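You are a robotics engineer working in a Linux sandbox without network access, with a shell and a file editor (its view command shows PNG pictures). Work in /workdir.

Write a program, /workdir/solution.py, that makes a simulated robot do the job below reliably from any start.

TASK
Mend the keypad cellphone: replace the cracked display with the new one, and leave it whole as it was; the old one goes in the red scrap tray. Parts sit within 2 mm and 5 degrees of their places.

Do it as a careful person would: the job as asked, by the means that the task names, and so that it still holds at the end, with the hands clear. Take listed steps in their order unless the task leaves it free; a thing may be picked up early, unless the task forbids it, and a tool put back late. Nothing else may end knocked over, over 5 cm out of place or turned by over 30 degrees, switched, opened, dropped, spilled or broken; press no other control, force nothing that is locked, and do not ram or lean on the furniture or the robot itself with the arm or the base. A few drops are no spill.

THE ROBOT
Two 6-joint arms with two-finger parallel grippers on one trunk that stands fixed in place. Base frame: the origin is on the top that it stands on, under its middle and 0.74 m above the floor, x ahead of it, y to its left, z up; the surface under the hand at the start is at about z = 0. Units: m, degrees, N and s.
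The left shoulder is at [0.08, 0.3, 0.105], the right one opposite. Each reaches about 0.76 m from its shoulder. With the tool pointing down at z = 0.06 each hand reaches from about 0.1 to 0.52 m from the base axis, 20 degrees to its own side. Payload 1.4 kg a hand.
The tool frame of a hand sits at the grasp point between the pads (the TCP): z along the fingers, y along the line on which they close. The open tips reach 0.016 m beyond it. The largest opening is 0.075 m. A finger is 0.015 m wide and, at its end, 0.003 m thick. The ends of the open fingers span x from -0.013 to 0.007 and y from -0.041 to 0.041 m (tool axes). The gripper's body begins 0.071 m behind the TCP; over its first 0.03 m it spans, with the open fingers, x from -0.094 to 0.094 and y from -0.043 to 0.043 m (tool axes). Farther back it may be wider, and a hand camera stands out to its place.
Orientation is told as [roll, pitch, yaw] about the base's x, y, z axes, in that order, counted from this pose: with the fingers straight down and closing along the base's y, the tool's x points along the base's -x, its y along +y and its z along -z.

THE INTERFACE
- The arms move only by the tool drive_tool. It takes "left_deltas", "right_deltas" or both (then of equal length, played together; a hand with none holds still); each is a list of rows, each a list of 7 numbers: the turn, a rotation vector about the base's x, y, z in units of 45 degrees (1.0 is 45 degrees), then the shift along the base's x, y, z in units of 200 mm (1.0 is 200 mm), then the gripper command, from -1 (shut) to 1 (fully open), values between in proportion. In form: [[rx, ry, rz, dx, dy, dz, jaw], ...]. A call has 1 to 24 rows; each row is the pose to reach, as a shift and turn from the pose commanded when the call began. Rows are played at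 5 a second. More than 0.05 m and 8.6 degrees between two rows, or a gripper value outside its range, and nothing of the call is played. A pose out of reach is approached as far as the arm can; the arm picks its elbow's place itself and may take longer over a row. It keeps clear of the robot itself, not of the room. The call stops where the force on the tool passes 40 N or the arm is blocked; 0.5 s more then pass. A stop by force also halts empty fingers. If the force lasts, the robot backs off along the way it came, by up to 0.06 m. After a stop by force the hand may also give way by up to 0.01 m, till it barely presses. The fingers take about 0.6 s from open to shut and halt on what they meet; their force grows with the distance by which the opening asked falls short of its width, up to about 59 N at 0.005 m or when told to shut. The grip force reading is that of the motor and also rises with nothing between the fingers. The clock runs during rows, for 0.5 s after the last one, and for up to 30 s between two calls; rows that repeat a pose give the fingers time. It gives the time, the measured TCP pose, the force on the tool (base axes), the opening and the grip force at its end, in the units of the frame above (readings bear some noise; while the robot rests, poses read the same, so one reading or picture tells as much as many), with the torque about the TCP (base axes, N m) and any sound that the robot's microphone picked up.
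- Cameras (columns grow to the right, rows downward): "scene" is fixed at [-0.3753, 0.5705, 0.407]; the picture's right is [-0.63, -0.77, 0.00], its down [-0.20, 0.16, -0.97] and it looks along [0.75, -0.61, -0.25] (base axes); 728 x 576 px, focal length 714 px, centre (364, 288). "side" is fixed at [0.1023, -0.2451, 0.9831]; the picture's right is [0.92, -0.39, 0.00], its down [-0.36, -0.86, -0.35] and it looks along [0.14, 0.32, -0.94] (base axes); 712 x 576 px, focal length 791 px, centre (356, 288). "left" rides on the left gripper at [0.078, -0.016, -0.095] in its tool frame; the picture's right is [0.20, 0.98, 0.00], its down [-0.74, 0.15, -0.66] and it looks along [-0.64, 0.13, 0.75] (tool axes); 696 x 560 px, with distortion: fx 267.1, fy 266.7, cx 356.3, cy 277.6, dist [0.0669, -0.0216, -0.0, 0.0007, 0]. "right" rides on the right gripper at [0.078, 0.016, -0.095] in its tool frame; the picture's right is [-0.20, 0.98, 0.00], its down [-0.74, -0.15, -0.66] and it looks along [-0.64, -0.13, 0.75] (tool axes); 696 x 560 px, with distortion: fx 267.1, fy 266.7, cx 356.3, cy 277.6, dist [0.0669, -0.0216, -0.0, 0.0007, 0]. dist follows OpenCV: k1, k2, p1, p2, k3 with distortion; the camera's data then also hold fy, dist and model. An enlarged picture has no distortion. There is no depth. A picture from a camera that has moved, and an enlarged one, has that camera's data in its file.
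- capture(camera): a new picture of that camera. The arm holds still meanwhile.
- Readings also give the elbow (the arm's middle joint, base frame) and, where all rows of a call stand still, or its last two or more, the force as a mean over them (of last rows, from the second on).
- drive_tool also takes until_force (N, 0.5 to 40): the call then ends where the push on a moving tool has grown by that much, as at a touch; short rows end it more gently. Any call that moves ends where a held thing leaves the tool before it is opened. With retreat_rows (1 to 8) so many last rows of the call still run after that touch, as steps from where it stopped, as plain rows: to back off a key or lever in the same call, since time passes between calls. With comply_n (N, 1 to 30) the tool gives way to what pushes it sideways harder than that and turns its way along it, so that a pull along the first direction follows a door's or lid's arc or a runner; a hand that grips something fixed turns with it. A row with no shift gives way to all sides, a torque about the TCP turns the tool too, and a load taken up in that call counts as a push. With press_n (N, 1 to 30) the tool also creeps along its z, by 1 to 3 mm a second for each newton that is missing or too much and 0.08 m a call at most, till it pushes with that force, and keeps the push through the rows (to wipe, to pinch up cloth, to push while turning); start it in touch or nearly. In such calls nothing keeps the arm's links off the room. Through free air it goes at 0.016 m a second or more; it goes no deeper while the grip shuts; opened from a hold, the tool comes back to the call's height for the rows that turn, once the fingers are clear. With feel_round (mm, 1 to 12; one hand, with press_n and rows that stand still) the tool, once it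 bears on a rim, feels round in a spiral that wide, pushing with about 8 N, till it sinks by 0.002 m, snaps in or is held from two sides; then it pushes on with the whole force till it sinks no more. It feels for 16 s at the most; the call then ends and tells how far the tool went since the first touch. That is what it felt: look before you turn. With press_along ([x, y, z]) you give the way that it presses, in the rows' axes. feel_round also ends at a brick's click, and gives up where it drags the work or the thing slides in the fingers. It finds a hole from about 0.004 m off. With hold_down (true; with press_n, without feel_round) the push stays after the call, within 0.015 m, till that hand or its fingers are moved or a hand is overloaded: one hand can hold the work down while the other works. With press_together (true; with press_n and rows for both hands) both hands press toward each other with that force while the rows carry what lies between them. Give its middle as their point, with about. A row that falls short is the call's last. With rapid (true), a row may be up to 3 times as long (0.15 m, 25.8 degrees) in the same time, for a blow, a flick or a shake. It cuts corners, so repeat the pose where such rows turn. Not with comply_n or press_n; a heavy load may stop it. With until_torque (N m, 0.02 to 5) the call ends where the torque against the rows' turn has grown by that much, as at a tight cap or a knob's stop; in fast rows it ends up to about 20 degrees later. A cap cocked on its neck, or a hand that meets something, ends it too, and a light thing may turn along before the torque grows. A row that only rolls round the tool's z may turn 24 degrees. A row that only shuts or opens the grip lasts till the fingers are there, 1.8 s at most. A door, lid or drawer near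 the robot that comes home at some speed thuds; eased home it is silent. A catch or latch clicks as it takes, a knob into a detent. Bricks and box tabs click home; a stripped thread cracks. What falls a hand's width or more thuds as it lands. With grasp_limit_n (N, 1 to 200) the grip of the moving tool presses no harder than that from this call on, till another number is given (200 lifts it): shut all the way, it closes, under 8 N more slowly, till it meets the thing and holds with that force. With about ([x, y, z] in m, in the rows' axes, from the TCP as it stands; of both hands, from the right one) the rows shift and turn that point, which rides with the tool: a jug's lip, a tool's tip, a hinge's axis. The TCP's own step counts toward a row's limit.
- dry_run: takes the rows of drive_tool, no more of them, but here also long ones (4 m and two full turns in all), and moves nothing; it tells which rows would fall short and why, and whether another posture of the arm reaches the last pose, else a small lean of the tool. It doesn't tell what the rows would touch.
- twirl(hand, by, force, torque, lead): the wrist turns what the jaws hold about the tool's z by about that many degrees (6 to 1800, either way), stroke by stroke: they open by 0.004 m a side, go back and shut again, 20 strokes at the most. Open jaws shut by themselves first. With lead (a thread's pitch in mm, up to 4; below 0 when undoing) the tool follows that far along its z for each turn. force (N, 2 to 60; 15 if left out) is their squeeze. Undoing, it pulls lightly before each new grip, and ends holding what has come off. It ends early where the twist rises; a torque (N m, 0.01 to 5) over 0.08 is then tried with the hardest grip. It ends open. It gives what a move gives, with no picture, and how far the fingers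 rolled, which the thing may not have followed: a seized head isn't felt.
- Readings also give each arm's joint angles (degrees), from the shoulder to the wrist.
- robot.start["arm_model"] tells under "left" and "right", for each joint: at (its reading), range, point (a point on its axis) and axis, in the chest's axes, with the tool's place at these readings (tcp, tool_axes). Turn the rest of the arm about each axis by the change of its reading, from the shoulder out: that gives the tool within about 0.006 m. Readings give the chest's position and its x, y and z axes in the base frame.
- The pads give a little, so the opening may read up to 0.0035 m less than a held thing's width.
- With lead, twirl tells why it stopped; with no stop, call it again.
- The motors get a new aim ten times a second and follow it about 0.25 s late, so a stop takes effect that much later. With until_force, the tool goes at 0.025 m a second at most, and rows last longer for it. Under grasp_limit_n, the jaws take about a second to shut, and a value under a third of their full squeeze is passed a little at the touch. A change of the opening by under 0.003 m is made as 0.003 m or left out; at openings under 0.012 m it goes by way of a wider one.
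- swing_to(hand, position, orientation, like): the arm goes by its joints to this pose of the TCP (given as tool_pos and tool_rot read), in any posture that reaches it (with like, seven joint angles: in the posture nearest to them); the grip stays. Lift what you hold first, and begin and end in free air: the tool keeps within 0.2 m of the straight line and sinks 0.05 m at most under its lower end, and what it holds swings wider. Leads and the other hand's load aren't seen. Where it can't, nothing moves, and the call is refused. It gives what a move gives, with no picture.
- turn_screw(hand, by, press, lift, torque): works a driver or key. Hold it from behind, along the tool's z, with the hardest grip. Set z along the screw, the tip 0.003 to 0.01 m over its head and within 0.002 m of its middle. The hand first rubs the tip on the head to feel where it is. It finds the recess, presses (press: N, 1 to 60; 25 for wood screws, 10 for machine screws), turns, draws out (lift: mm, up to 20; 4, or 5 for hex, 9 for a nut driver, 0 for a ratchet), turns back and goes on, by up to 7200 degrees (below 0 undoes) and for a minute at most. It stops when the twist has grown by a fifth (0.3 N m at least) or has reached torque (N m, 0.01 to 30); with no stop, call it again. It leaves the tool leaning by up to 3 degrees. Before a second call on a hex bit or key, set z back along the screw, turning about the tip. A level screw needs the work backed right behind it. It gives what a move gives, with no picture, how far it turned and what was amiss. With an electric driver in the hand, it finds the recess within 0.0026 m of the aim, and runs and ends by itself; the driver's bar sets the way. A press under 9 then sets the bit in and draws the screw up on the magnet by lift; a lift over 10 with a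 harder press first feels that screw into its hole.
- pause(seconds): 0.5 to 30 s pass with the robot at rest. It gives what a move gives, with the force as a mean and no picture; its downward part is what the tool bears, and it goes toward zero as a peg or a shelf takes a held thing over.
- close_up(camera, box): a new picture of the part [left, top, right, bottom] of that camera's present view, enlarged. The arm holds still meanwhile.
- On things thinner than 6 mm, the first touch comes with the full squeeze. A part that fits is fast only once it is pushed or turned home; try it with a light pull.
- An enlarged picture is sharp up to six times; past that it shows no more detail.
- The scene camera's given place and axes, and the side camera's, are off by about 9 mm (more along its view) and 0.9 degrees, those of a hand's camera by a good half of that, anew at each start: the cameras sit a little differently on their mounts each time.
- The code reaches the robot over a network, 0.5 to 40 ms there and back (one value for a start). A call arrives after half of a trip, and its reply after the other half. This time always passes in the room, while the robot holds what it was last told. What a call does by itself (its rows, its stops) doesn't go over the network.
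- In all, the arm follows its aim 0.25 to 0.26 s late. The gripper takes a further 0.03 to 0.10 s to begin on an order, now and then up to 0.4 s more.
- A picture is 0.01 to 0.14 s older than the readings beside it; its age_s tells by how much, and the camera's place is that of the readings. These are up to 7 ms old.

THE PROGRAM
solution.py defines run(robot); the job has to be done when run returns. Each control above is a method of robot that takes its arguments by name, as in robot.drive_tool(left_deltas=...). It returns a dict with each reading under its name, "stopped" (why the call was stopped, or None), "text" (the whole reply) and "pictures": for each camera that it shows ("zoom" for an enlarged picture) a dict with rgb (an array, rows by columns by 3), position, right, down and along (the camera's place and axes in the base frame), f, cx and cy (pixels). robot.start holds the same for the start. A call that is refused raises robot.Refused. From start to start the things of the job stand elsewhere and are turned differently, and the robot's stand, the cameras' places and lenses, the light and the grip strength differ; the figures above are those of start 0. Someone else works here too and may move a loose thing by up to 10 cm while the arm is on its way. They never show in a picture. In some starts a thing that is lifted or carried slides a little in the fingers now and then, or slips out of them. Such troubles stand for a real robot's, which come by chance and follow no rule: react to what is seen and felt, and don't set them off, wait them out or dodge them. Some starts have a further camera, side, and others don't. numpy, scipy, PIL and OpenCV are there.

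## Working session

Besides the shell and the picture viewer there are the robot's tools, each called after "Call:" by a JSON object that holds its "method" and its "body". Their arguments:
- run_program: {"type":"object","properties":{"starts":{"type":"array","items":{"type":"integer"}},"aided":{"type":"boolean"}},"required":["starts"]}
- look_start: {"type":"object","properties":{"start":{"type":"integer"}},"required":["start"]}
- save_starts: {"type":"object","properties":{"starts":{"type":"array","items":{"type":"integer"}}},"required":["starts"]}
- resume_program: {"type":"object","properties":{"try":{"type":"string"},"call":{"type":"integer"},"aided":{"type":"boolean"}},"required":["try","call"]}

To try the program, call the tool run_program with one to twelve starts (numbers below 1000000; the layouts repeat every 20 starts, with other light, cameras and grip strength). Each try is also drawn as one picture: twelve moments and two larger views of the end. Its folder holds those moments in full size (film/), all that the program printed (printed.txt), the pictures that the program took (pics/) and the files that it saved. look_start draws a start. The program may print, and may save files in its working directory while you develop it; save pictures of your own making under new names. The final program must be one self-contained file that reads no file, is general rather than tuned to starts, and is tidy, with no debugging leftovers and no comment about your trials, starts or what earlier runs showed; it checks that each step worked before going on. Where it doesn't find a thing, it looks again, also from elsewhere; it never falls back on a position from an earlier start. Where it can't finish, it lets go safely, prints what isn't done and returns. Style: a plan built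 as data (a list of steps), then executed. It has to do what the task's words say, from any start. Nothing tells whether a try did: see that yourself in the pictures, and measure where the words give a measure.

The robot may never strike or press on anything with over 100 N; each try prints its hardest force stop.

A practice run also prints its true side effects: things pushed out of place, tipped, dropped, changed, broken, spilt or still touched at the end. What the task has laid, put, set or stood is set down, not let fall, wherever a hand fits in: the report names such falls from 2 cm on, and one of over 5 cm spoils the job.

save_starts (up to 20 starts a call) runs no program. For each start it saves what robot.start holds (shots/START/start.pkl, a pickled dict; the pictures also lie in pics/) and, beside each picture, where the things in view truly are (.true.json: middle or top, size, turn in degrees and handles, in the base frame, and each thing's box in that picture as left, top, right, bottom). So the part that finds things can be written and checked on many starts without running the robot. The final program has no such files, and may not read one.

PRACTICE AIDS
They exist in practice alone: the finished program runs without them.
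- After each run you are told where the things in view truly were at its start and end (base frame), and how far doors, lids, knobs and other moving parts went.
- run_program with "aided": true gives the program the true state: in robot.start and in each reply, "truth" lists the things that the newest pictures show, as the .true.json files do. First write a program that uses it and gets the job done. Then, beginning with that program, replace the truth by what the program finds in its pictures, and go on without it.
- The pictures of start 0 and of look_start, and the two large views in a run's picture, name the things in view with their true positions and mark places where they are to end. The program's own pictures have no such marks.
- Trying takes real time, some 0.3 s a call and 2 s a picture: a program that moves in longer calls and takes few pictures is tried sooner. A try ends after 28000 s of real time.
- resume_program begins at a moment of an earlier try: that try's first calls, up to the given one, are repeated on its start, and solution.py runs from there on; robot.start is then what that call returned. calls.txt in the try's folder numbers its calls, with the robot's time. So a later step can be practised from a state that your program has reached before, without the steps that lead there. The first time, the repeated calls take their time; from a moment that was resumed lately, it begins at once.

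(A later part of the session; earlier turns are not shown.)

View /workdir/v/a.png

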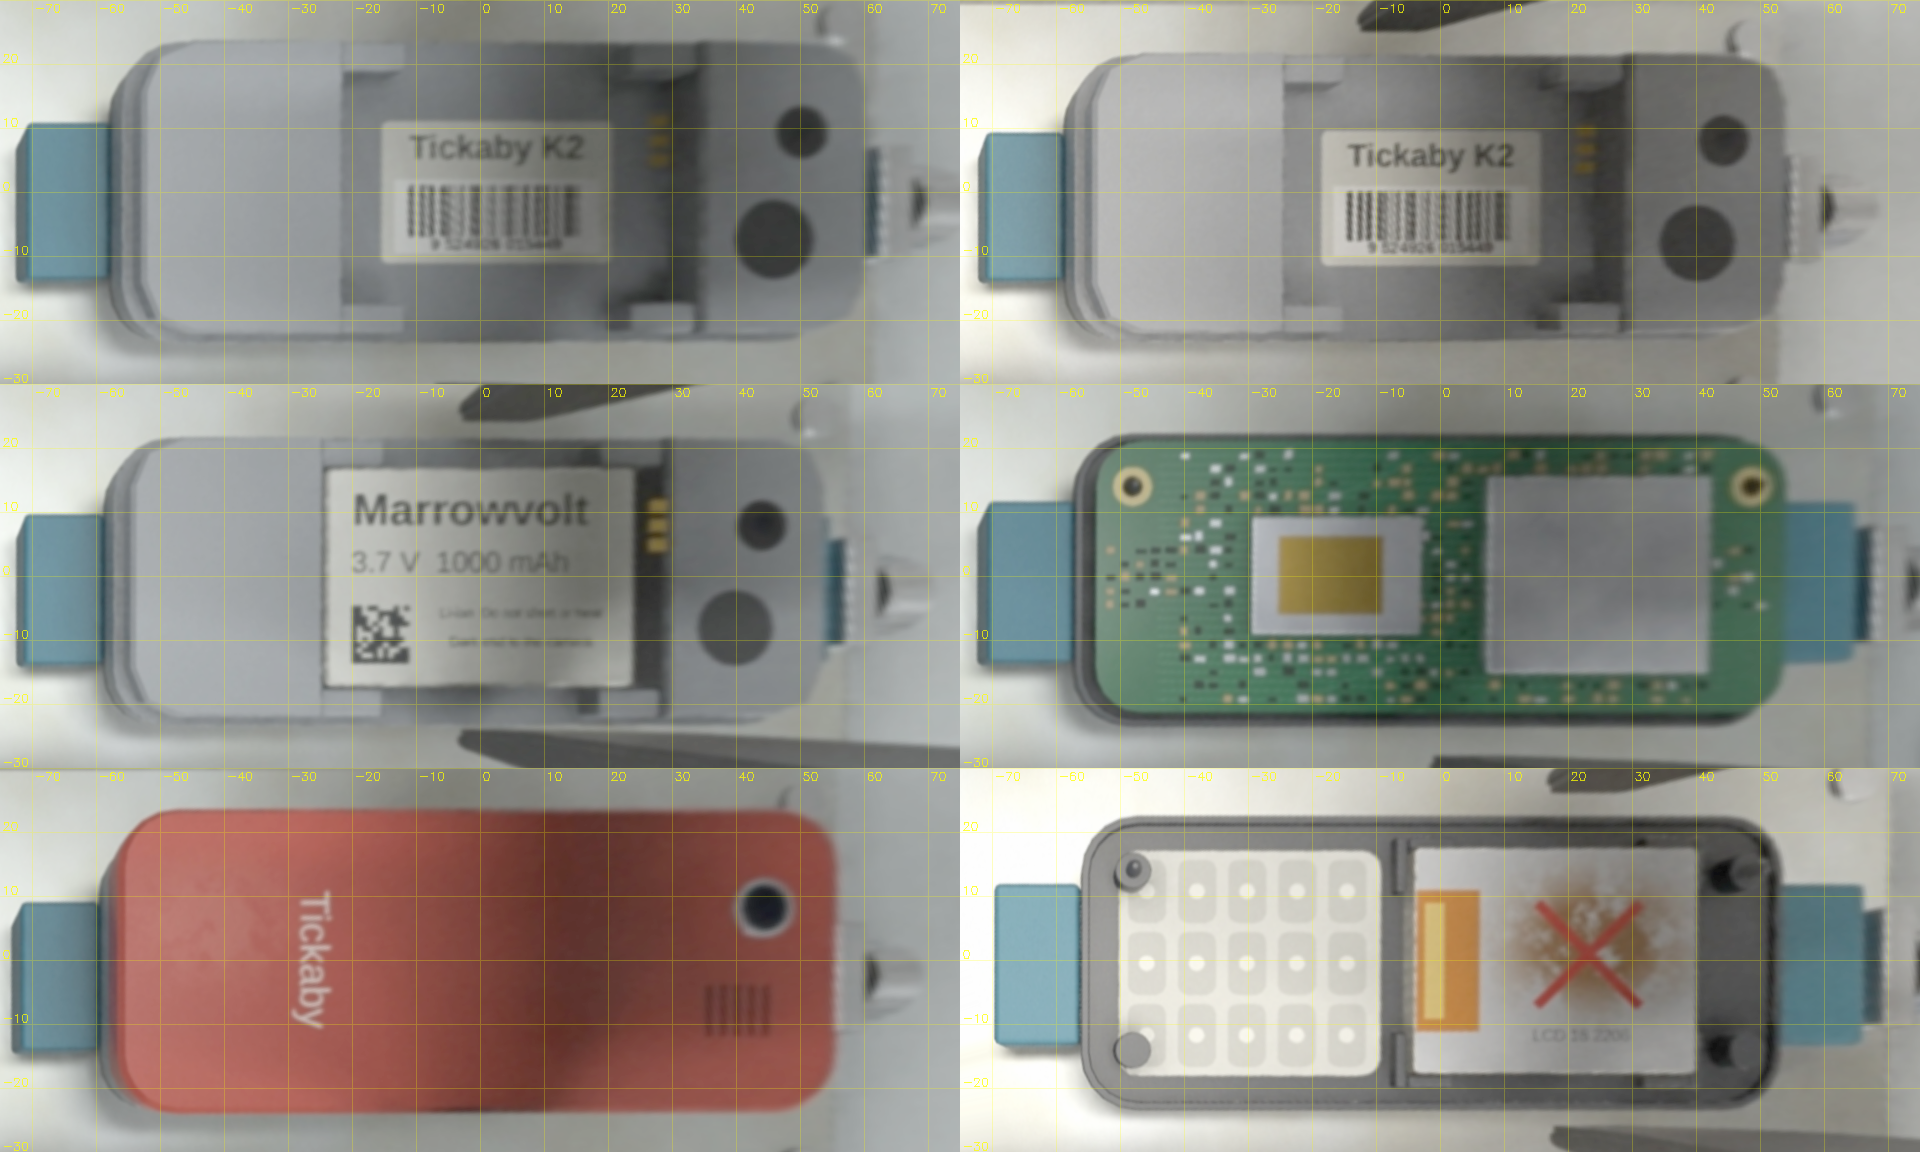

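```bash
cd /workdir; ls; wc -l src/* dev/*; cat src/a_geometry.py src/b_shapes.py
```

```text
__pycache__
dev
pics
runs
shots
solution.py
src
start0
v
   83 src/a_geometry.py
  196 src/b_shapes.py
  158 src/c_vision.py
  185 src/d_arm.py
   47 src/e_things.py
  318 src/f_job.py
   95 dev/arm.py
   37 dev/base0.py
   90 dev/debug.py
    8 dev/env.py
    9 dev/ev.py
   16 dev/fits.py
  184 dev/geo.py
   18 dev/id.py
   21 dev/kin.py
    2 dev/mk.sh
   34 dev/models.py
   18 dev/mont.py
   25 dev/new.py
   14 dev/plot.py
   15 dev/servo.py
   13 dev/t1.py
   31 dev/t2.py
   30 dev/t3.py
   21 dev/t4.py
    8 dev/t5.py
   11 dev/t6.py
   74 dev/t7.py
   26 dev/t8.py
   17 dev/t9.py
 1804 total
"""Replace the cracked display of a keypad phone that lies face down in a vice.

Lengths are in millimetres and angles in degrees.  Each hand finds things with its own camera, by
fitting edge models to its pictures, and looks again as it comes near, because the arm's readings
are off by an amount that changes with its posture.  The left hand works on the phone; what it
cannot reach is passed to or from the right hand by way of the bench.
"""
import copy
import functools
import itertools
from dataclasses import dataclass

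import cv2
import numpy as np
from scipy.spatial import ConvexHull
from scipy.spatial.transform import Rotation

norm = np.linalg.norm


class Trouble(Exception):
    """A step did not have the effect that it should."""


class Lost(Trouble):
    """A thing is not where it should be."""

    def __init__(self, thing, how="is not where it was"):
        super().__init__(f"the {thing.name} {how}")
        self.thing = thing


# ---------------------------------------------------------------------------------- rigid motions

def pose(x=0.0, y=0.0, z=0.0, roll=0.0, pitch=0.0, yaw=0.0):
    frame = np.eye(4)
    frame[:3, :3] = Rotation.from_euler("xyz", [roll, pitch, yaw], degrees=True).as_matrix()
    frame[:3, 3] = x, y, z
    return frame


def inv(frame):
    return np.linalg.inv(frame)


def apply(frame, points):
    return np.asarray(points, float) @ frame[:3, :3].T + frame[:3, 3]


def twist(motion):
    """The frame for a shift and a rotation vector."""
    frame = np.eye(4)
    frame[:3, :3] = Rotation.from_rotvec(motion[3:], degrees=True).as_matrix()
    frame[:3, 3] = motion[:3]
    return frame


def offset(goal, now=np.eye(4)):
    """The shift and rotation vector, in the outer axes, that take one frame to another."""
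    turn = Rotation.from_matrix(goal[:3, :3] @ now[:3, :3].T).as_rotvec(degrees=True)
    return np.r_[goal[:3, 3] - now[:3, 3], turn]


def rigid(axes, origin):
    """The frame with these (rounded) axes."""
    frame = np.eye(4)
    frame[:3, :3] = Rotation.from_matrix(np.transpose(axes)).as_matrix()
    frame[:3, 3] = origin
    return frame


def heading(frame):
    return np.degrees(np.arctan2(frame[1, 0], frame[0, 0]))


def wrap(angle):
    return (angle + 180) % 360 - 180


DOWN = pose(pitch=180)  # the tool's axes when it points down with no yaw
HALF_TURN = pose(yaw=180)


# ----------------------------------------------------------------------------------------- shapes

# How the logarithm of (red, green, blue) changes on entering an outline; ANY stands for any change.
ANY, LIGHT, DARK, RED, GREEN, BLUE, YELLOW = range(7)
TONES = np.array([(0, 0, 0), (0.58, 0.58, 0.58), (-0.58, -0.58, -0.58), (1, -0.5, -0.5),
                  (-0.8, 1, -0.2), (-1, 0.3, 0.7), (0.6, 0.4, -1)])
# An edge is sharp from everywhere, or only where the wall at it faces toward or away from the eye.
ALWAYS, NEAR, FAR = 0, 1, -1
RIB_ROWS, RIB_TOP, PEDESTAL_TOP, TRAY_FLOOR = (-75, 0, 75), 12, 12, 4


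def box(x0, x1, y0, y1, radius=0, facets=4):
    """A rectangle, anticlockwise from its corner at (x1, y1)."""
    corners = np.array([(x1, y1), (x0, y1), (x0, y0), (x1, y0)], float)
    if not radius:
        return corners
    centres = corners - radius * np.array([(1, 1), (-1, 1), (-1, -1), (1, -1)])
    angles = np.radians(90 * np.arange(4)[:, None] + np.linspace(0, 90, facets + 1))
    return (centres[:, None] + radius * np.stack([np.cos(angles), np.sin(angles)], -1)).reshape(-1, 2)


def slab(length, width, radius=0, facets=4):
    return box(-length / 2, length / 2, -width / 2, width / 2, radius, facets)


def cuboid(size, margin=0):
    """The corners of a box that stands on the origin, widened by a margin."""
    return np.array([(x, y, z) for x, y in slab(size[0] + 2 * margin, size[1] + 2 * margin) for z in (0, size[2])])


def disc(x, y, radius, facets=16):
    angles = np.arange(facets) * 2 * np.pi / facets
    return np.c_[x + radius * np.cos(angles), y + radius * np.sin(angles)]


class Shape:
    """Points on the edges of a rigid thing, and the convex solids by which it hides things."""

    def __init__(self):
        self.points, self.along, self.outward = np.zeros((3, 0, 3))
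        self.tone, self.facing = np.zeros((2, 0), int)
        self.solids = []

    def segment(self, start, end, outward, tone, count, facing=ALWAYS):
        start, run = np.array(start, float), np.subtract(end, start)
        self.points = np.r_[self.points, start + run * (np.arange(count)[:, None] + 0.5) / count]
        self.along = np.r_[self.along, [run / norm(run)] * count]
        self.outward = np.r_[self.outward, [outward] * count]
        self.tone = np.r_[self.tone, [tone] * count]
        self.facing = np.r_[self.facing, [facing] * count]
        return self

    def edge(self, outline, z, tone, facing=ALWAYS, step=2.0, sides=None):
        """Add a level outline, or the listed sides of it."""
        for side in range(len(outline)) if sides is None else sides:
            start, end = np.array(outline[side]), np.array(outline[(side + 1) % len(outline)])
            length = norm(end - start)
            dx, dy = (end - start) / length
            self.segment((*start, z), (*end, z), (dy, -dx, 0), tone, max(1, round(length / step)), facing)
        return self

    def hull(self, corners):
        self.solids.append(np.unique(ConvexHull(corners).equations.round(5), axis=0))
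        return self

    def solid(self, outline, bottom, top):
        return self.hull([(x, y, z) for x, y in outline for z in (bottom, top)])

    def block(self, outline, bottom, top, tone, step=2.0, sides=None):
        """Add a solid with upright walls, and its silhouette."""
        self.edge(outline, bottom, tone, NEAR, step, sides).edge(outline, top, tone, FAR, step, sides)
        return self.solid(outline, bottom, top)

    def placed(self, frame):
        shape = copy.copy(self)
        shape.points = apply(frame, self.points)
        shape.along, shape.outward = self.along @ frame[:3, :3].T, self.outward @ frame[:3, :3].T
        shape.solids = [faces @ inv(frame) for faces in self.solids]
        return shape

    def __add__(self, other):
        shape = Shape()
        for name in ("points", "along", "outward", "tone", "facing"):
            setattr(shape, name, np.r_[getattr(self, name), getattr(other, name)])
        shape.solids = self.solids + other.solids
        return shape

    def hides(self, eye, points, margin):
        """Which points lie behind the solids, grown by the margin, as seen from the eye."""
        hidden = np.zeros(len(points), bool)
        for faces in self.solids:
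            rate = (points - eye) @ faces[:, :3].T + 1e-9
            crossing = (margin - faces[:, :3] @ eye - faces[:, 3]) / rate
            enters = np.where(rate < 0, crossing, 0).max(1, initial=0)
            hidden |= enters < np.where(rate > 0, crossing, 1).min(1, initial=1)
        return hidden


@functools.lru_cache
def gripper(gap):
    """The fingers and the body of a hand, in its tool's frame."""
    shape = Shape()
    for side in (1, -1):
        def at(x, out, z):
            return x, side * (gap / 2 + out), z

        def section(z, back, thickness):
            return [at(x, out, z) for x in (6.5, back) for out in (0, thickness)]

        shape.segment(at(6.5, 2.91, 14), at(6.5, 6.85, -8), (0, side, 0), DARK, 14)
        shape.segment(at(6.5, 8.5, -14), at(6.5, 15, -29.5), (0, side, 0), DARK, 10)
        shape.segment(at(5, 0, 15.3), at(-4, 0, 15.3), (0, -side, 0), DARK, 8, NEAR)
        shape.segment(at(-5.94, 0, 14), at(-23.5, 0.3, -6), (0, -side, 0), DARK, 12, NEAR)
        shape.segment(at(6, 1.1, 16), at(6, 2, 16), (0, 0, 1), DARK, 4)
        shape.hull(section(16, -5, 2.7) + section(-11, -29, 6.6))
        shape.hull(section(-11, -29, 6.6) + section(-50, -80, 22))
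    return shape.solid(box(-90, 10, -65, 65), -110, -50)


def vice():
    """The vice with the phone's front shell in it; x runs from the keypad to the camera end."""
    shape = Shape().edge(slab(187.2, 87.4), 5.8, LIGHT, step=2.5).solid(slab(100, 36), 6, 22)
    for x, y in itertools.product((-86, 86), (-36, 36)):
        shape.edge(disc(x, y, 3.9, 12), 7, LIGHT)
    shape.block(box(-69.9, -56, -12.9, 12.9), 6.4, 22.9, BLUE, step=1.2, sides=(0, 1, 2))
    shape.block(box(56, 69.9, -12.9, 12.9), 6.4, 22.9, BLUE, step=1.2, sides=(0, 2, 3))
    shape.solid(box(74, 100, -11, 11), 6, 21).solid(slab(111.6, 46.6, 9), 22, 23)
    shape.edge(slab(112, 47, 9), 24.1, DARK, FAR).edge(slab(112, 47, 9), 21.9, DARK, NEAR)
    shape.edge(box(-50, -8, -18, 18, 3), 23.9, LIGHT, step=1.5, sides=(4, 9, 14, 19))
    for x, y in itertools.product(np.arange(-45.5, -13, 8), (-11.5, 0, 11.5)):
        shape.edge(disc(x, y, 1.35, 6), 23.9, LIGHT)
    for x, y in itertools.product((-48, 48), (-14, 14)):
        shape.solid(disc(x, y, 3.5, 8), 23, 27)
    return shape


def ribbed_rest():
    shape = Shape().block(slab(150, 220), 1.2, 3, BLUE, step=5)
    for x, y in itertools.product((-45, -15, 15, 45), RIB_ROWS):
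        rib = box(x - 2.8, x + 2.8, y - 12.8, y + 12.8)
        shape.edge(rib, RIB_TOP, LIGHT, step=6).solid(rib, 3, RIB_TOP)
    return shape


def spare_rest():
    return Shape().block(slab(80, 70), 1.2, 3, BLUE, step=3)


def scrap_tray():
    return Shape().block(slab(130, 100, 8), 1, 24, RED, step=3)


def display(new):
    """The back of a display: a new one bears a green spot, the cracked one a red cross."""
    shape = Shape().edge(slab(44, 35), 3.9, ANY, FAR, step=1.5).solid(slab(44, 35), 0, 3.8)
    shape.edge(box(-22, -12, -11, 11), 3.9, YELLOW, step=1.2, sides=(0, 2, 3))
    shape.edge(box(-20.5, -17.4, -9, 9), 3.9, LIGHT, step=1.5)
    if new:
        return shape.edge(disc(6, 2, 6.5, 24), 3.9, GREEN)
    for angle in (45, -45):
        shape += Shape().edge(slab(23, 1.8), 3.9, RED, sides=(0, 2)).placed(pose(5, 1, yaw=angle))
    return shape


def board():
    shape = Shape().edge(slab(107.7, 42.7, 7.5), 0.8, ANY, FAR).solid(slab(107.7, 42.7, 7.5), 0, 0.8)
    shape.edge(box(6.1, 39.9, -14.9, 14.9), 2.7, LIGHT, FAR).edge(box(-29.9, -4.2, -8.9, 8.9), 2.7, LIGHT, FAR)
    shape.edge(box(-26, -10.1, -5.9, 5.9), 2.7, YELLOW, step=1.5)
    return shape.edge(disc(48, 14, 3.2), 0.8, RED).edge(disc(-48, 14, 3.2), 0.8, RED)


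def chassis():
    shape = Shape().block(slab(111.8, 46.8, 9), 0.1, 7.1, ANY, step=2.5)
    rim = slab(108.6, 43.6, 7.5, 2)
    for end in ([(-24.5, 21.8), *rim[3:9], (-24.5, -21.8)], [(29.5, -21.8), *rim[9:], *rim[:3], (29.5, 21.8)]):
        shape.edge(end, 12.2, ANY, FAR, step=2.5, sides=range(7)).solid(end, 7, 12.4)
    for x, y in itertools.product((-24.5, 19), (-22, 17.4)):
        shape.solid(box(x, x + 10, y, y + 4.6), 7, 12.4)
    shape.edge(box(-15.5, 20.5, -11, 11), 7.1, LIGHT, step=1.5)
    return shape.edge(disc(44, 8, 4), 12.6, DARK).edge(disc(40, -8, 6, 24), 12.6, DARK)


def battery():
    label = box(-26.2, 21.4, -16.85, 16.85)
    shape = Shape().edge(label, 5.3, LIGHT, FAR, step=1.5, sides=(0, 1, 2)).edge(label, 5.3, LIGHT, step=1, sides=[3])
    shape.edge(box(-22.5, -13.5, -13.4, -4.4), 5.3, DARK, step=1, sides=(1, 2))
    for y in (5, 8, 11):
        shape.edge(box(23.5, 26.5, y - 0.9, y + 0.9), 5.3, YELLOW, step=1.5)
    return shape.solid(slab(53, 34), 0, 5.2)


def cover():
    shape = Shape().block(slab(113, 48, 9.5), 0, 6.4, RED, step=2.5)
    return shape.edge(disc(44, 8, 4.8), 7.2, BLUE).edge(disc(44, 8, 3.6), 7.2, DARK)
```

```bash
cd /workdir; cat src/c_vision.py src/d_arm.py
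```

```text
# ----------------------------------------------------------------------------------------- vision

@dataclass
class Fit:
    """Where a shape was seen, the share of its edge points that met an edge, and how many were in view."""
    frame: np.ndarray
    share: float
    count: int

    @property
    def merit(self):
        return self.share * self.count / (self.count + 20)


class View:
    """A picture of a hand's camera, with the camera's frame and the gripper that is in the way."""

    def __init__(self, picture, camera, blinds=None):
        rgb, self.focal = picture["rgb"], picture["f"]
        self.centre = np.array([picture["cx"], picture["cy"]]) - 0.5
        if picture.get("dist") is not None:
            ideal = np.array([[self.focal, 0, self.centre[0]], [0, self.focal, self.centre[1]], [0, 0, 1]])
            lens = ideal.copy()
            lens[1, 1] = picture["fy"]
            maps = cv2.initUndistortRectifyMap(lens, np.array(picture["dist"]), None, ideal, rgb.shape[1::-1], cv2.CV_32F)
            rgb = cv2.remap(rgb, *maps, cv2.INTER_LINEAR, borderMode=cv2.BORDER_REPLICATE)
        self.log = cv2.GaussianBlur(np.log(rgb.astype(np.float32) + 12), (0, 0), 0.7)
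        self.size = np.array(rgb.shape[1::-1])
        self.camera, self.eye, self.blinds = camera, camera[:3, 3], blinds or Shape()

    def behind(self, shape):
        """The same view, with one more shape in the way."""
        view = copy.copy(self)
        view.blinds = self.blinds + shape
        return view

    def project(self, points):
        local = apply(inv(self.camera), points)
        return local[..., :2] / np.maximum(local[..., 2:], 1) * self.focal + self.centre

    def scale(self, frame):
        """Pixels to the millimetre at a frame's origin."""
        return self.focal / max(apply(inv(self.camera), frame[:3, 3])[2], 50)

    def visible(self, shape, frame):
        """The indices of the shape's edge points that the picture should show."""
        eye, points = apply(inv(frame), self.eye), apply(frame, shape.points)
        pixels = self.project(points)
        shown = shape.facing * ((eye - shape.points) * shape.outward).sum(1) >= 0
        shown &= ((pixels > 4) & (pixels < self.size - 5)).all(1)
        shown &= ~shape.hides(eye, shape.points, -0.25) & ~self.blinds.hides(self.eye, points, 0.8)
        return np.flatnonzero(shown)

    def edges(self, shape, frame, shown, reach):
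        """For each shown point: the nearest fitting edge in the picture, its normal and its weight."""
        points = shape.points[shown]
        pixels = self.project(apply(frame, points))
        along = self.project(apply(frame, points + 0.1 * shape.along[shown])) - pixels
        along /= norm(along, axis=1)[:, None] + 1e-9
        normal = along[:, ::-1] * (-1, 1)
        outward = self.project(apply(frame, points + 0.1 * shape.outward[shown])) - pixels
        normal *= np.where((outward * normal).sum(1) < 0, -1, 1)[:, None]

        steps = np.arange(-reach - 1, reach + 1.1, 0.5)
        profile = 0
        for aside in (-1.5, 0, 1.5):
            line = pixels[:, None] + steps[:, None] * normal[:, None] + aside * along[:, None]
            profile = profile + self.sample(self.log, line) / 3
        change, tone = profile[:, :-2] - profile[:, 2:], shape.tone[shown]
        strength = np.where((tone == ANY)[:, None], norm(change, axis=2), (change * TONES[tone][:, None]).sum(2))
        before, here, after, steps = strength[:, :-2], strength[:, 1:-1], strength[:, 2:], steps[2:-2]
        peaks = (here >= before) & (here > after) & (here > 0.04)
        merit = np.sqrt(here * peaks) * np.exp(-0.5 * (steps / (0.8 * reach)) ** 2)
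        best = np.arange(len(shown)), merit.argmax(1)
        before, here, after, found = before[best], here[best], after[best], peaks[best]
        step = found * (steps[best[1]] + 0.25 * (before - after) / np.minimum(before - 2 * here + after, -1e-9))
        return pixels + step[:, None] * normal, normal, found * np.minimum(here / 0.12, 1)

    @staticmethod
    def sample(image, pixels):
        return cv2.remap(image, pixels.astype(np.float32), None, cv2.INTER_LINEAR, borderMode=cv2.BORDER_REPLICATE)

    def track(self, shape, guess, spread, within=3.0):
        """Refine a frame that is right to within so many millimetres.

        The spread tells how far the shape is expected to be shifted along and turned about its axes.
        """
        middle = pose(*shape.points.mean(0))
        frame, stiffness, reach = guess, 1 / np.square(spread), within * self.scale(guess @ middle)
        for reach in [*np.geomspace(max(reach, 3), 2, 5), 2]:
            shown = self.visible(shape, frame)
            if len(shown) < 8:
                return Fit(guess, 0, len(shown))
            targets, normal, weight = self.edges(shape, frame, shown, round(reach))
            arms = shape.points[shown] - middle[:3, 3]
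            for tighter in range(2, 6):
                seen = inv(self.camera) @ frame
                local = apply(seen, shape.points[shown])
                ray = local[:, :2] / local[:, 2:]
                miss = ((ray * self.focal + self.centre - targets) * normal).sum(1)
                pull = (np.c_[normal, -(ray * normal).sum(1)] * self.focal / local[:, 2:]) @ seen[:3, :3]
                slope = np.c_[pull, np.radians(np.cross(arms, pull))]
                width = max(reach / tighter, 0.5)
                trust = weight / (width * (1 + (miss / width) ** 2)) ** 2
                drift = offset(inv(guess @ middle) @ frame @ middle)
                step = np.linalg.solve(slope.T @ (slope * trust[:, None]) + np.diag(stiffness),
                                       slope.T @ (trust * miss) + stiffness * drift)
                frame = frame @ middle @ twist(-step) @ inv(middle)
        near = max(0.8, 0.25 * self.scale(frame @ middle))
        return Fit(frame, np.mean((weight > 0) & (abs(miss) < near)), len(shown))

    def candidates(self, shape, plane, span, turns, cell, count):
        """Likely frames of a shape that lies on a plane, within span of the plane's origin."""
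        shown = np.flatnonzero((shape.facing == NEAR) | ~shape.hides(np.array([0, 0, 1e3]), shape.points, -0.25))
        shown = shown[np.linspace(0, len(shown) - 1, min(len(shown), 160)).astype(int)]
        inner, border = int(span / cell), int(norm(shape.points[:, :2], axis=1).max() / cell) + 2
        ticks = np.arange(-inner - border, inner + border + 1) * cell
        smooth = cv2.GaussianBlur(self.log, (0, 0), 0.4 * cell * self.scale(plane))

        @functools.cache
        def gradients(z):
            pixels = self.project(apply(plane, np.stack(np.meshgrid(ticks, ticks, z), -1)[:, :, 0]))
            flat = self.sample(smooth, pixels)
            inside = ((pixels > 2) & (pixels < self.size - 3)).all(2)[..., None]
            return [cv2.Sobel(flat, -1, *axis, scale=0.25) * inside for axis in ((1, 0), (0, 1))]

        @functools.cache
        def response(z, tone, sector):
            gx, gy = gradients(z)
            cos, sin = np.cos(sector * np.pi / 12), np.sin(sector * np.pi / 12)
            across, along = -cos * gx - sin * gy, norm(cos * gy - sin * gx, axis=2)
            strength = norm(across, axis=2) if tone == ANY else across @ TONES[tone]
            return cv2.dilate(np.clip((strength - 1.5 * along) / 0.15, 0, 1).astype(np.float32), np.ones((3, 3)))

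        scores = np.zeros((len(turns), 2 * inner + 1, 2 * inner + 1), np.float32)
        for score, turn in zip(scores, turns):
            spin = pose(yaw=turn)
            points, outward = apply(spin, shape.points[shown]), apply(spin, shape.outward[shown])
            sectors = np.round(np.arctan2(outward[:, 1], outward[:, 0]) * 12 / np.pi).astype(int) % 24
            for (x, y, z), tone, sector in zip(points, shape.tone[shown], sectors):
                column, row = border + round(x / cell), border + round(y / cell)
                score += response(2 * cell * round(z / (2 * cell)), tone, sector)[
                    row:row + 2 * inner + 1, column:column + 2 * inner + 1]
            score[:] = cv2.blur(score, (3, 3))
        for _ in range(count):
            turn, row, column = np.unravel_index(scores.argmax(), scores.shape)
            yield plane @ pose((column - inner) * cell, (row - inner) * cell, yaw=turns[turn])
            alike = abs(wrap(np.subtract(turns, turns[turn]))) < 20
            scores[alike, max(row - 3, 0):row + 4, max(column - 3, 0):column + 4] = 0

    def search(self, shape, plane, span, spread, count=4):
        """The best fit of a shape that lies on or near a plane, turned any way."""
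        cell = np.clip(span / 40, 1.5, 3)
        frames = [plane, *self.candidates(shape, plane, span, np.arange(0, 360, 5), cell, count)]
        best = max((self.track(shape, frame, spread, 2.5 * cell) for frame in frames), key=lambda fit: fit.merit)
        return max(best, self.track(shape, best.frame @ HALF_TURN, spread), key=lambda fit: fit.merit)


# ------------------------------------------------------------------------------------------- arms

TIPS = 16  # from the grasp point to the ends of the fingers
WIDE = 75
TRAVEL = 80  # the height of the grasp point between places


class Chain:
    """Kinematics of one arm, from the robot's own description of it."""

    def __init__(self, model, chest):
        live = [i for i, axis in enumerate(model["axis"]) if any(axis)]
        self.zero, axes, points, self.range = (np.array(model[key])[live] for key in ("at", "axis", "point", "range"))
        self.axes = axes / norm(axes, axis=1)[:, None]
        self.points = (points + chest) * 1000
        self.tool = rigid(model["tool_axes"], np.add(model["tcp"], chest) * 1000)
        self.foot = self.points[0, :2]

    def forward(self, joints):
        """The tool's frame and its change per degree of each joint."""
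        frame, axes, points = np.eye(4), [], []
        for axis, point, angle in zip(self.axes, self.points, joints - self.zero):
            axes.append(frame[:3, :3] @ axis)
            points.append(apply(frame, point))
            link = np.eye(4)
            link[:3, :3] = cv2.Rodrigues(axis * np.radians(angle))[0]
            link[:3, 3] = point - link[:3, :3] @ point
            frame = frame @ link
        frame = frame @ self.tool
        sweep = np.radians(np.cross(axes, frame[:3, 3] - points))
        return frame, np.c_[sweep, axes].T

    def polar(self, frame):
        """Bearing, radius and height of a frame about the arm's foot, and its roll, pitch and yaw there."""
        x, y = frame[:2, 3] - self.foot
        bearing = np.degrees(np.arctan2(y, x))
        yaw, pitch, roll = Rotation.from_matrix((pose(yaw=-bearing) @ frame)[:3, :3]).as_euler("zyx", degrees=True)
        return np.array([bearing, np.hypot(x, y), frame[2, 3], roll, pitch, yaw])

    def frame(self, bearing, radius, z, roll=0, pitch=0, yaw=0):
        return pose(*self.foot, yaw=bearing) @ pose(radius, 0, z, roll=roll) @ pose(pitch=pitch) @ pose(yaw=yaw)

    def reaches(self, goal, margin=4):
        """Whether the tool can take a pose in which it points about downward."""
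        bearing, *_, yaw = self.polar(goal @ DOWN)
        joints = np.array([bearing, 15, 100, 65, 90, yaw])
        joints[[0, 5]] *= np.sign(self.axes[[0, 5], 2])
        for _ in range(25):
            frame, slope = self.forward(joints)
            step = np.linalg.solve(slope, offset(goal, frame))
            joints = joints + step / max(1, abs(step).max() / 20)
            if abs(step).max() < 0.01:
                return all((joints > self.range[:, 0] + margin) & (joints < self.range[:, 1] - margin))
        return False

    def leaned(self, goal):
        """The goal, with the tool leaning outward by as much as it takes to reach it."""
        place = self.polar(goal @ DOWN)
        for lean in range(35):
            leaning = self.frame(*place - (0, 0, 0, 0, lean, 0)) @ DOWN
            if self.reaches(leaning, margin=1):
                return leaning
        raise Trouble("a place is out of the arm's reach")


class Arm:
    """An arm with its gripper and its camera, and the part that it holds."""

    def __init__(self, robot, side):
        self.robot, self.side = robot, side
        self.chain = Chain(robot.start["arm_model"][side], robot.start["chest position"])
        self.outward = np.sign(self.chain.foot[1])
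        self.opening, self.part, self.hold, self.sounds = WIDE, None, None, ""
        self.level = self.chain.frame(0, 0, 0)
        self.read(robot.start)
        self.lens = {key: robot.start["pictures"][side][key] for key in ("f", "cx", "cy", "dist")}
        picture = robot.start["pictures"][side]
        self.size = np.array(picture["rgb"].shape[1::-1])
        camera = rigid([picture[axis] for axis in ("right", "down", "along")], np.multiply(picture["position"], 1000))
        self.mount = inv(self.tool) @ camera

    def read(self, reply):
        self.tool = pose(*np.multiply(reply[self.side + "_tool_pos"], 1000), *reply[self.side + "_tool_rot"]) @ DOWN
        self.force = np.array(reply[self.side + "_contact_force"])
        self.gap = reply[self.side + "_finger_gap"] * 1000
        self.sounds += "".join(line for line in reply["text"].splitlines() if "heard" in line)

    def drive(self, motions, **options):
        """Play shifts and turns, each counted from the present aim; tell why the call was stopped, if it was."""
        rows = [[*(motion[3:] / 45), *(motion[:3] / 200), 2 * self.opening / WIDE - 1] for motion in motions]
        reply = self.robot.drive_tool(**{self.side + "_deltas": np.array(rows).tolist()}, **options)
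        self.read(reply)
        if self.part and self.gap < self.part.size[1] - 6:
            part, self.part = self.part, None
            part.frame = self.bench_at(self.tool @ self.hold)
            raise Lost(part, "slipped from the fingers")
        return reply["stopped"]

    def move(self, goal):
        """Go through free air, swinging about the foot."""
        start, end = self.chain.polar(self.tool @ DOWN), self.chain.polar(self.chain.leaned(goal) @ DOWN)
        sweep = np.radians(abs(end[0] - start[0])) * max(start[1], end[1])
        turn = norm([*(end - start)[3:5], (end - start)[[0, 5]].sum()])
        count = int(max(np.hypot(sweep, norm((end - start)[1:3])) / 22, turn / 5, 2)) + 1
        shares = np.r_[np.linspace(0, 1, count + 1), 1, 1]
        path = [self.chain.frame(*start + (end - start) * share ** 2 * (3 - 2 * share)) @ DOWN for share in shares]
        for first in range(0, len(path) - 1, 24):
            stopped = self.drive([offset(frame, path[first]) for frame in path[first + 1:first + 25]])
            if stopped:
                raise Trouble(f"the {self.side} arm was stopped: {stopped}")

    def settle(self, goal, tolerance=1.5, lever=40, tries=3):
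        """Correct the aim until the points within a lever's length of the tool are where they should be."""
        goal = self.chain.leaned(goal)
        if norm(offset(goal, self.tool)[:3]) > 6 or norm(offset(goal, self.tool)[3:]) > 4:
            self.move(goal)
        for _ in range(tries):
            miss = offset(goal, self.tool)
            if np.hypot(norm(miss[:3]), lever * np.radians(norm(miss[3:]))) < tolerance:
                return
            self.drive([miss, miss])

    def nudge(self, goal):
        """Correct the aim once, by what the tool is short of a goal nearby."""
        miss = offset(goal, self.tool)
        self.drive([miss * 0.6, miss, miss])

    def rise(self, height=TRAVEL):
        if self.tool[2, 3] < height - 8:
            self.move(pose(z=height - self.tool[2, 3]) @ self.tool)

    def travel(self, goal, height=TRAVEL):
        """Go to above a pose, high enough to clear what is on the bench."""
        self.rise()
        self.move(pose(z=max(height - goal[2, 3], 0)) @ goal)

    def park(self):
        if self.outward * self.chain.polar(self.tool)[0] < 0 or self.tool[2, 3] < 100:
            self.travel(self.chain.frame(10 * self.outward, 250, 120, yaw=-60 * self.outward) @ DOWN)

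    def jaws(self, opening, **options):
        self.opening = min(opening, WIDE)
        self.drive(np.zeros((3, 6)), **options)

    def touch(self, depth, force=5):
        """Sink along the fingers until something is met; tell whether it was."""
        for _ in range(int(np.ceil(depth / 25))):
            step = np.r_[self.tool[:3, 2], 0, 0, 0] * min(depth, 25) / 20
            if self.drive([step * row for row in range(1, 21)], until_force=force):
                return True
        return False

    def learn_level(self, frame):
        """Note how the bench lies in this arm's readings, from a frame that lies on it."""
        self.level = frame

    def bench_at(self, frame):
        """The frame on the bench that lies under a frame and has its heading."""
        bearing, radius, *_, yaw = self.chain.polar(pose(*frame[:2, 3], yaw=heading(frame)))
        return self.chain.frame(bearing, radius, *self.chain.polar(self.level)[2:5], yaw)

    def look(self, points=None):
        """A picture of the hand's camera: enlarged to these points, or else whole."""
        if points is None:
            picture = self.robot.capture(camera=self.side)["pictures"][self.side]
        else:
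            local = apply(inv(self.tool @ self.mount), points)
            rays = local[:, :2] / np.maximum(local[:, 2:], 10)
            rays *= 1 + self.lens["dist"][0] * np.minimum((rays ** 2).sum(1, keepdims=True), 1)
            pixels = rays * self.lens["f"] + (self.lens["cx"], self.lens["cy"])
            low = np.clip(pixels.min(0), 0, self.size - 60)
            corners = [int(edge) for edge in (*low, *np.clip(pixels.max(0), low + 60, self.size))]
            picture = self.robot.close_up(camera=self.side, box=corners)["pictures"]["zoom"]
        return View(picture, self.tool @ self.mount, gripper(round(self.gap, 1)).placed(self.tool))

    def calibrate(self):
        """Find how the camera sits on the hand, from a picture of the open fingers."""
        view = self.look(apply(self.tool, cuboid((40, 110, 50), 4) - (5, 0, 32)))
        view.blinds = Shape()
        fit = view.track(gripper(round(self.gap, 1)), self.tool, (6, 6, 6, 0.4, 0.4, 0.4), within=9)
        if fit.share < 0.7:
            raise Trouble(f"the {self.side} camera does not show the fingers clearly")
        self.mount = inv(fit.frame) @ view.camera
```

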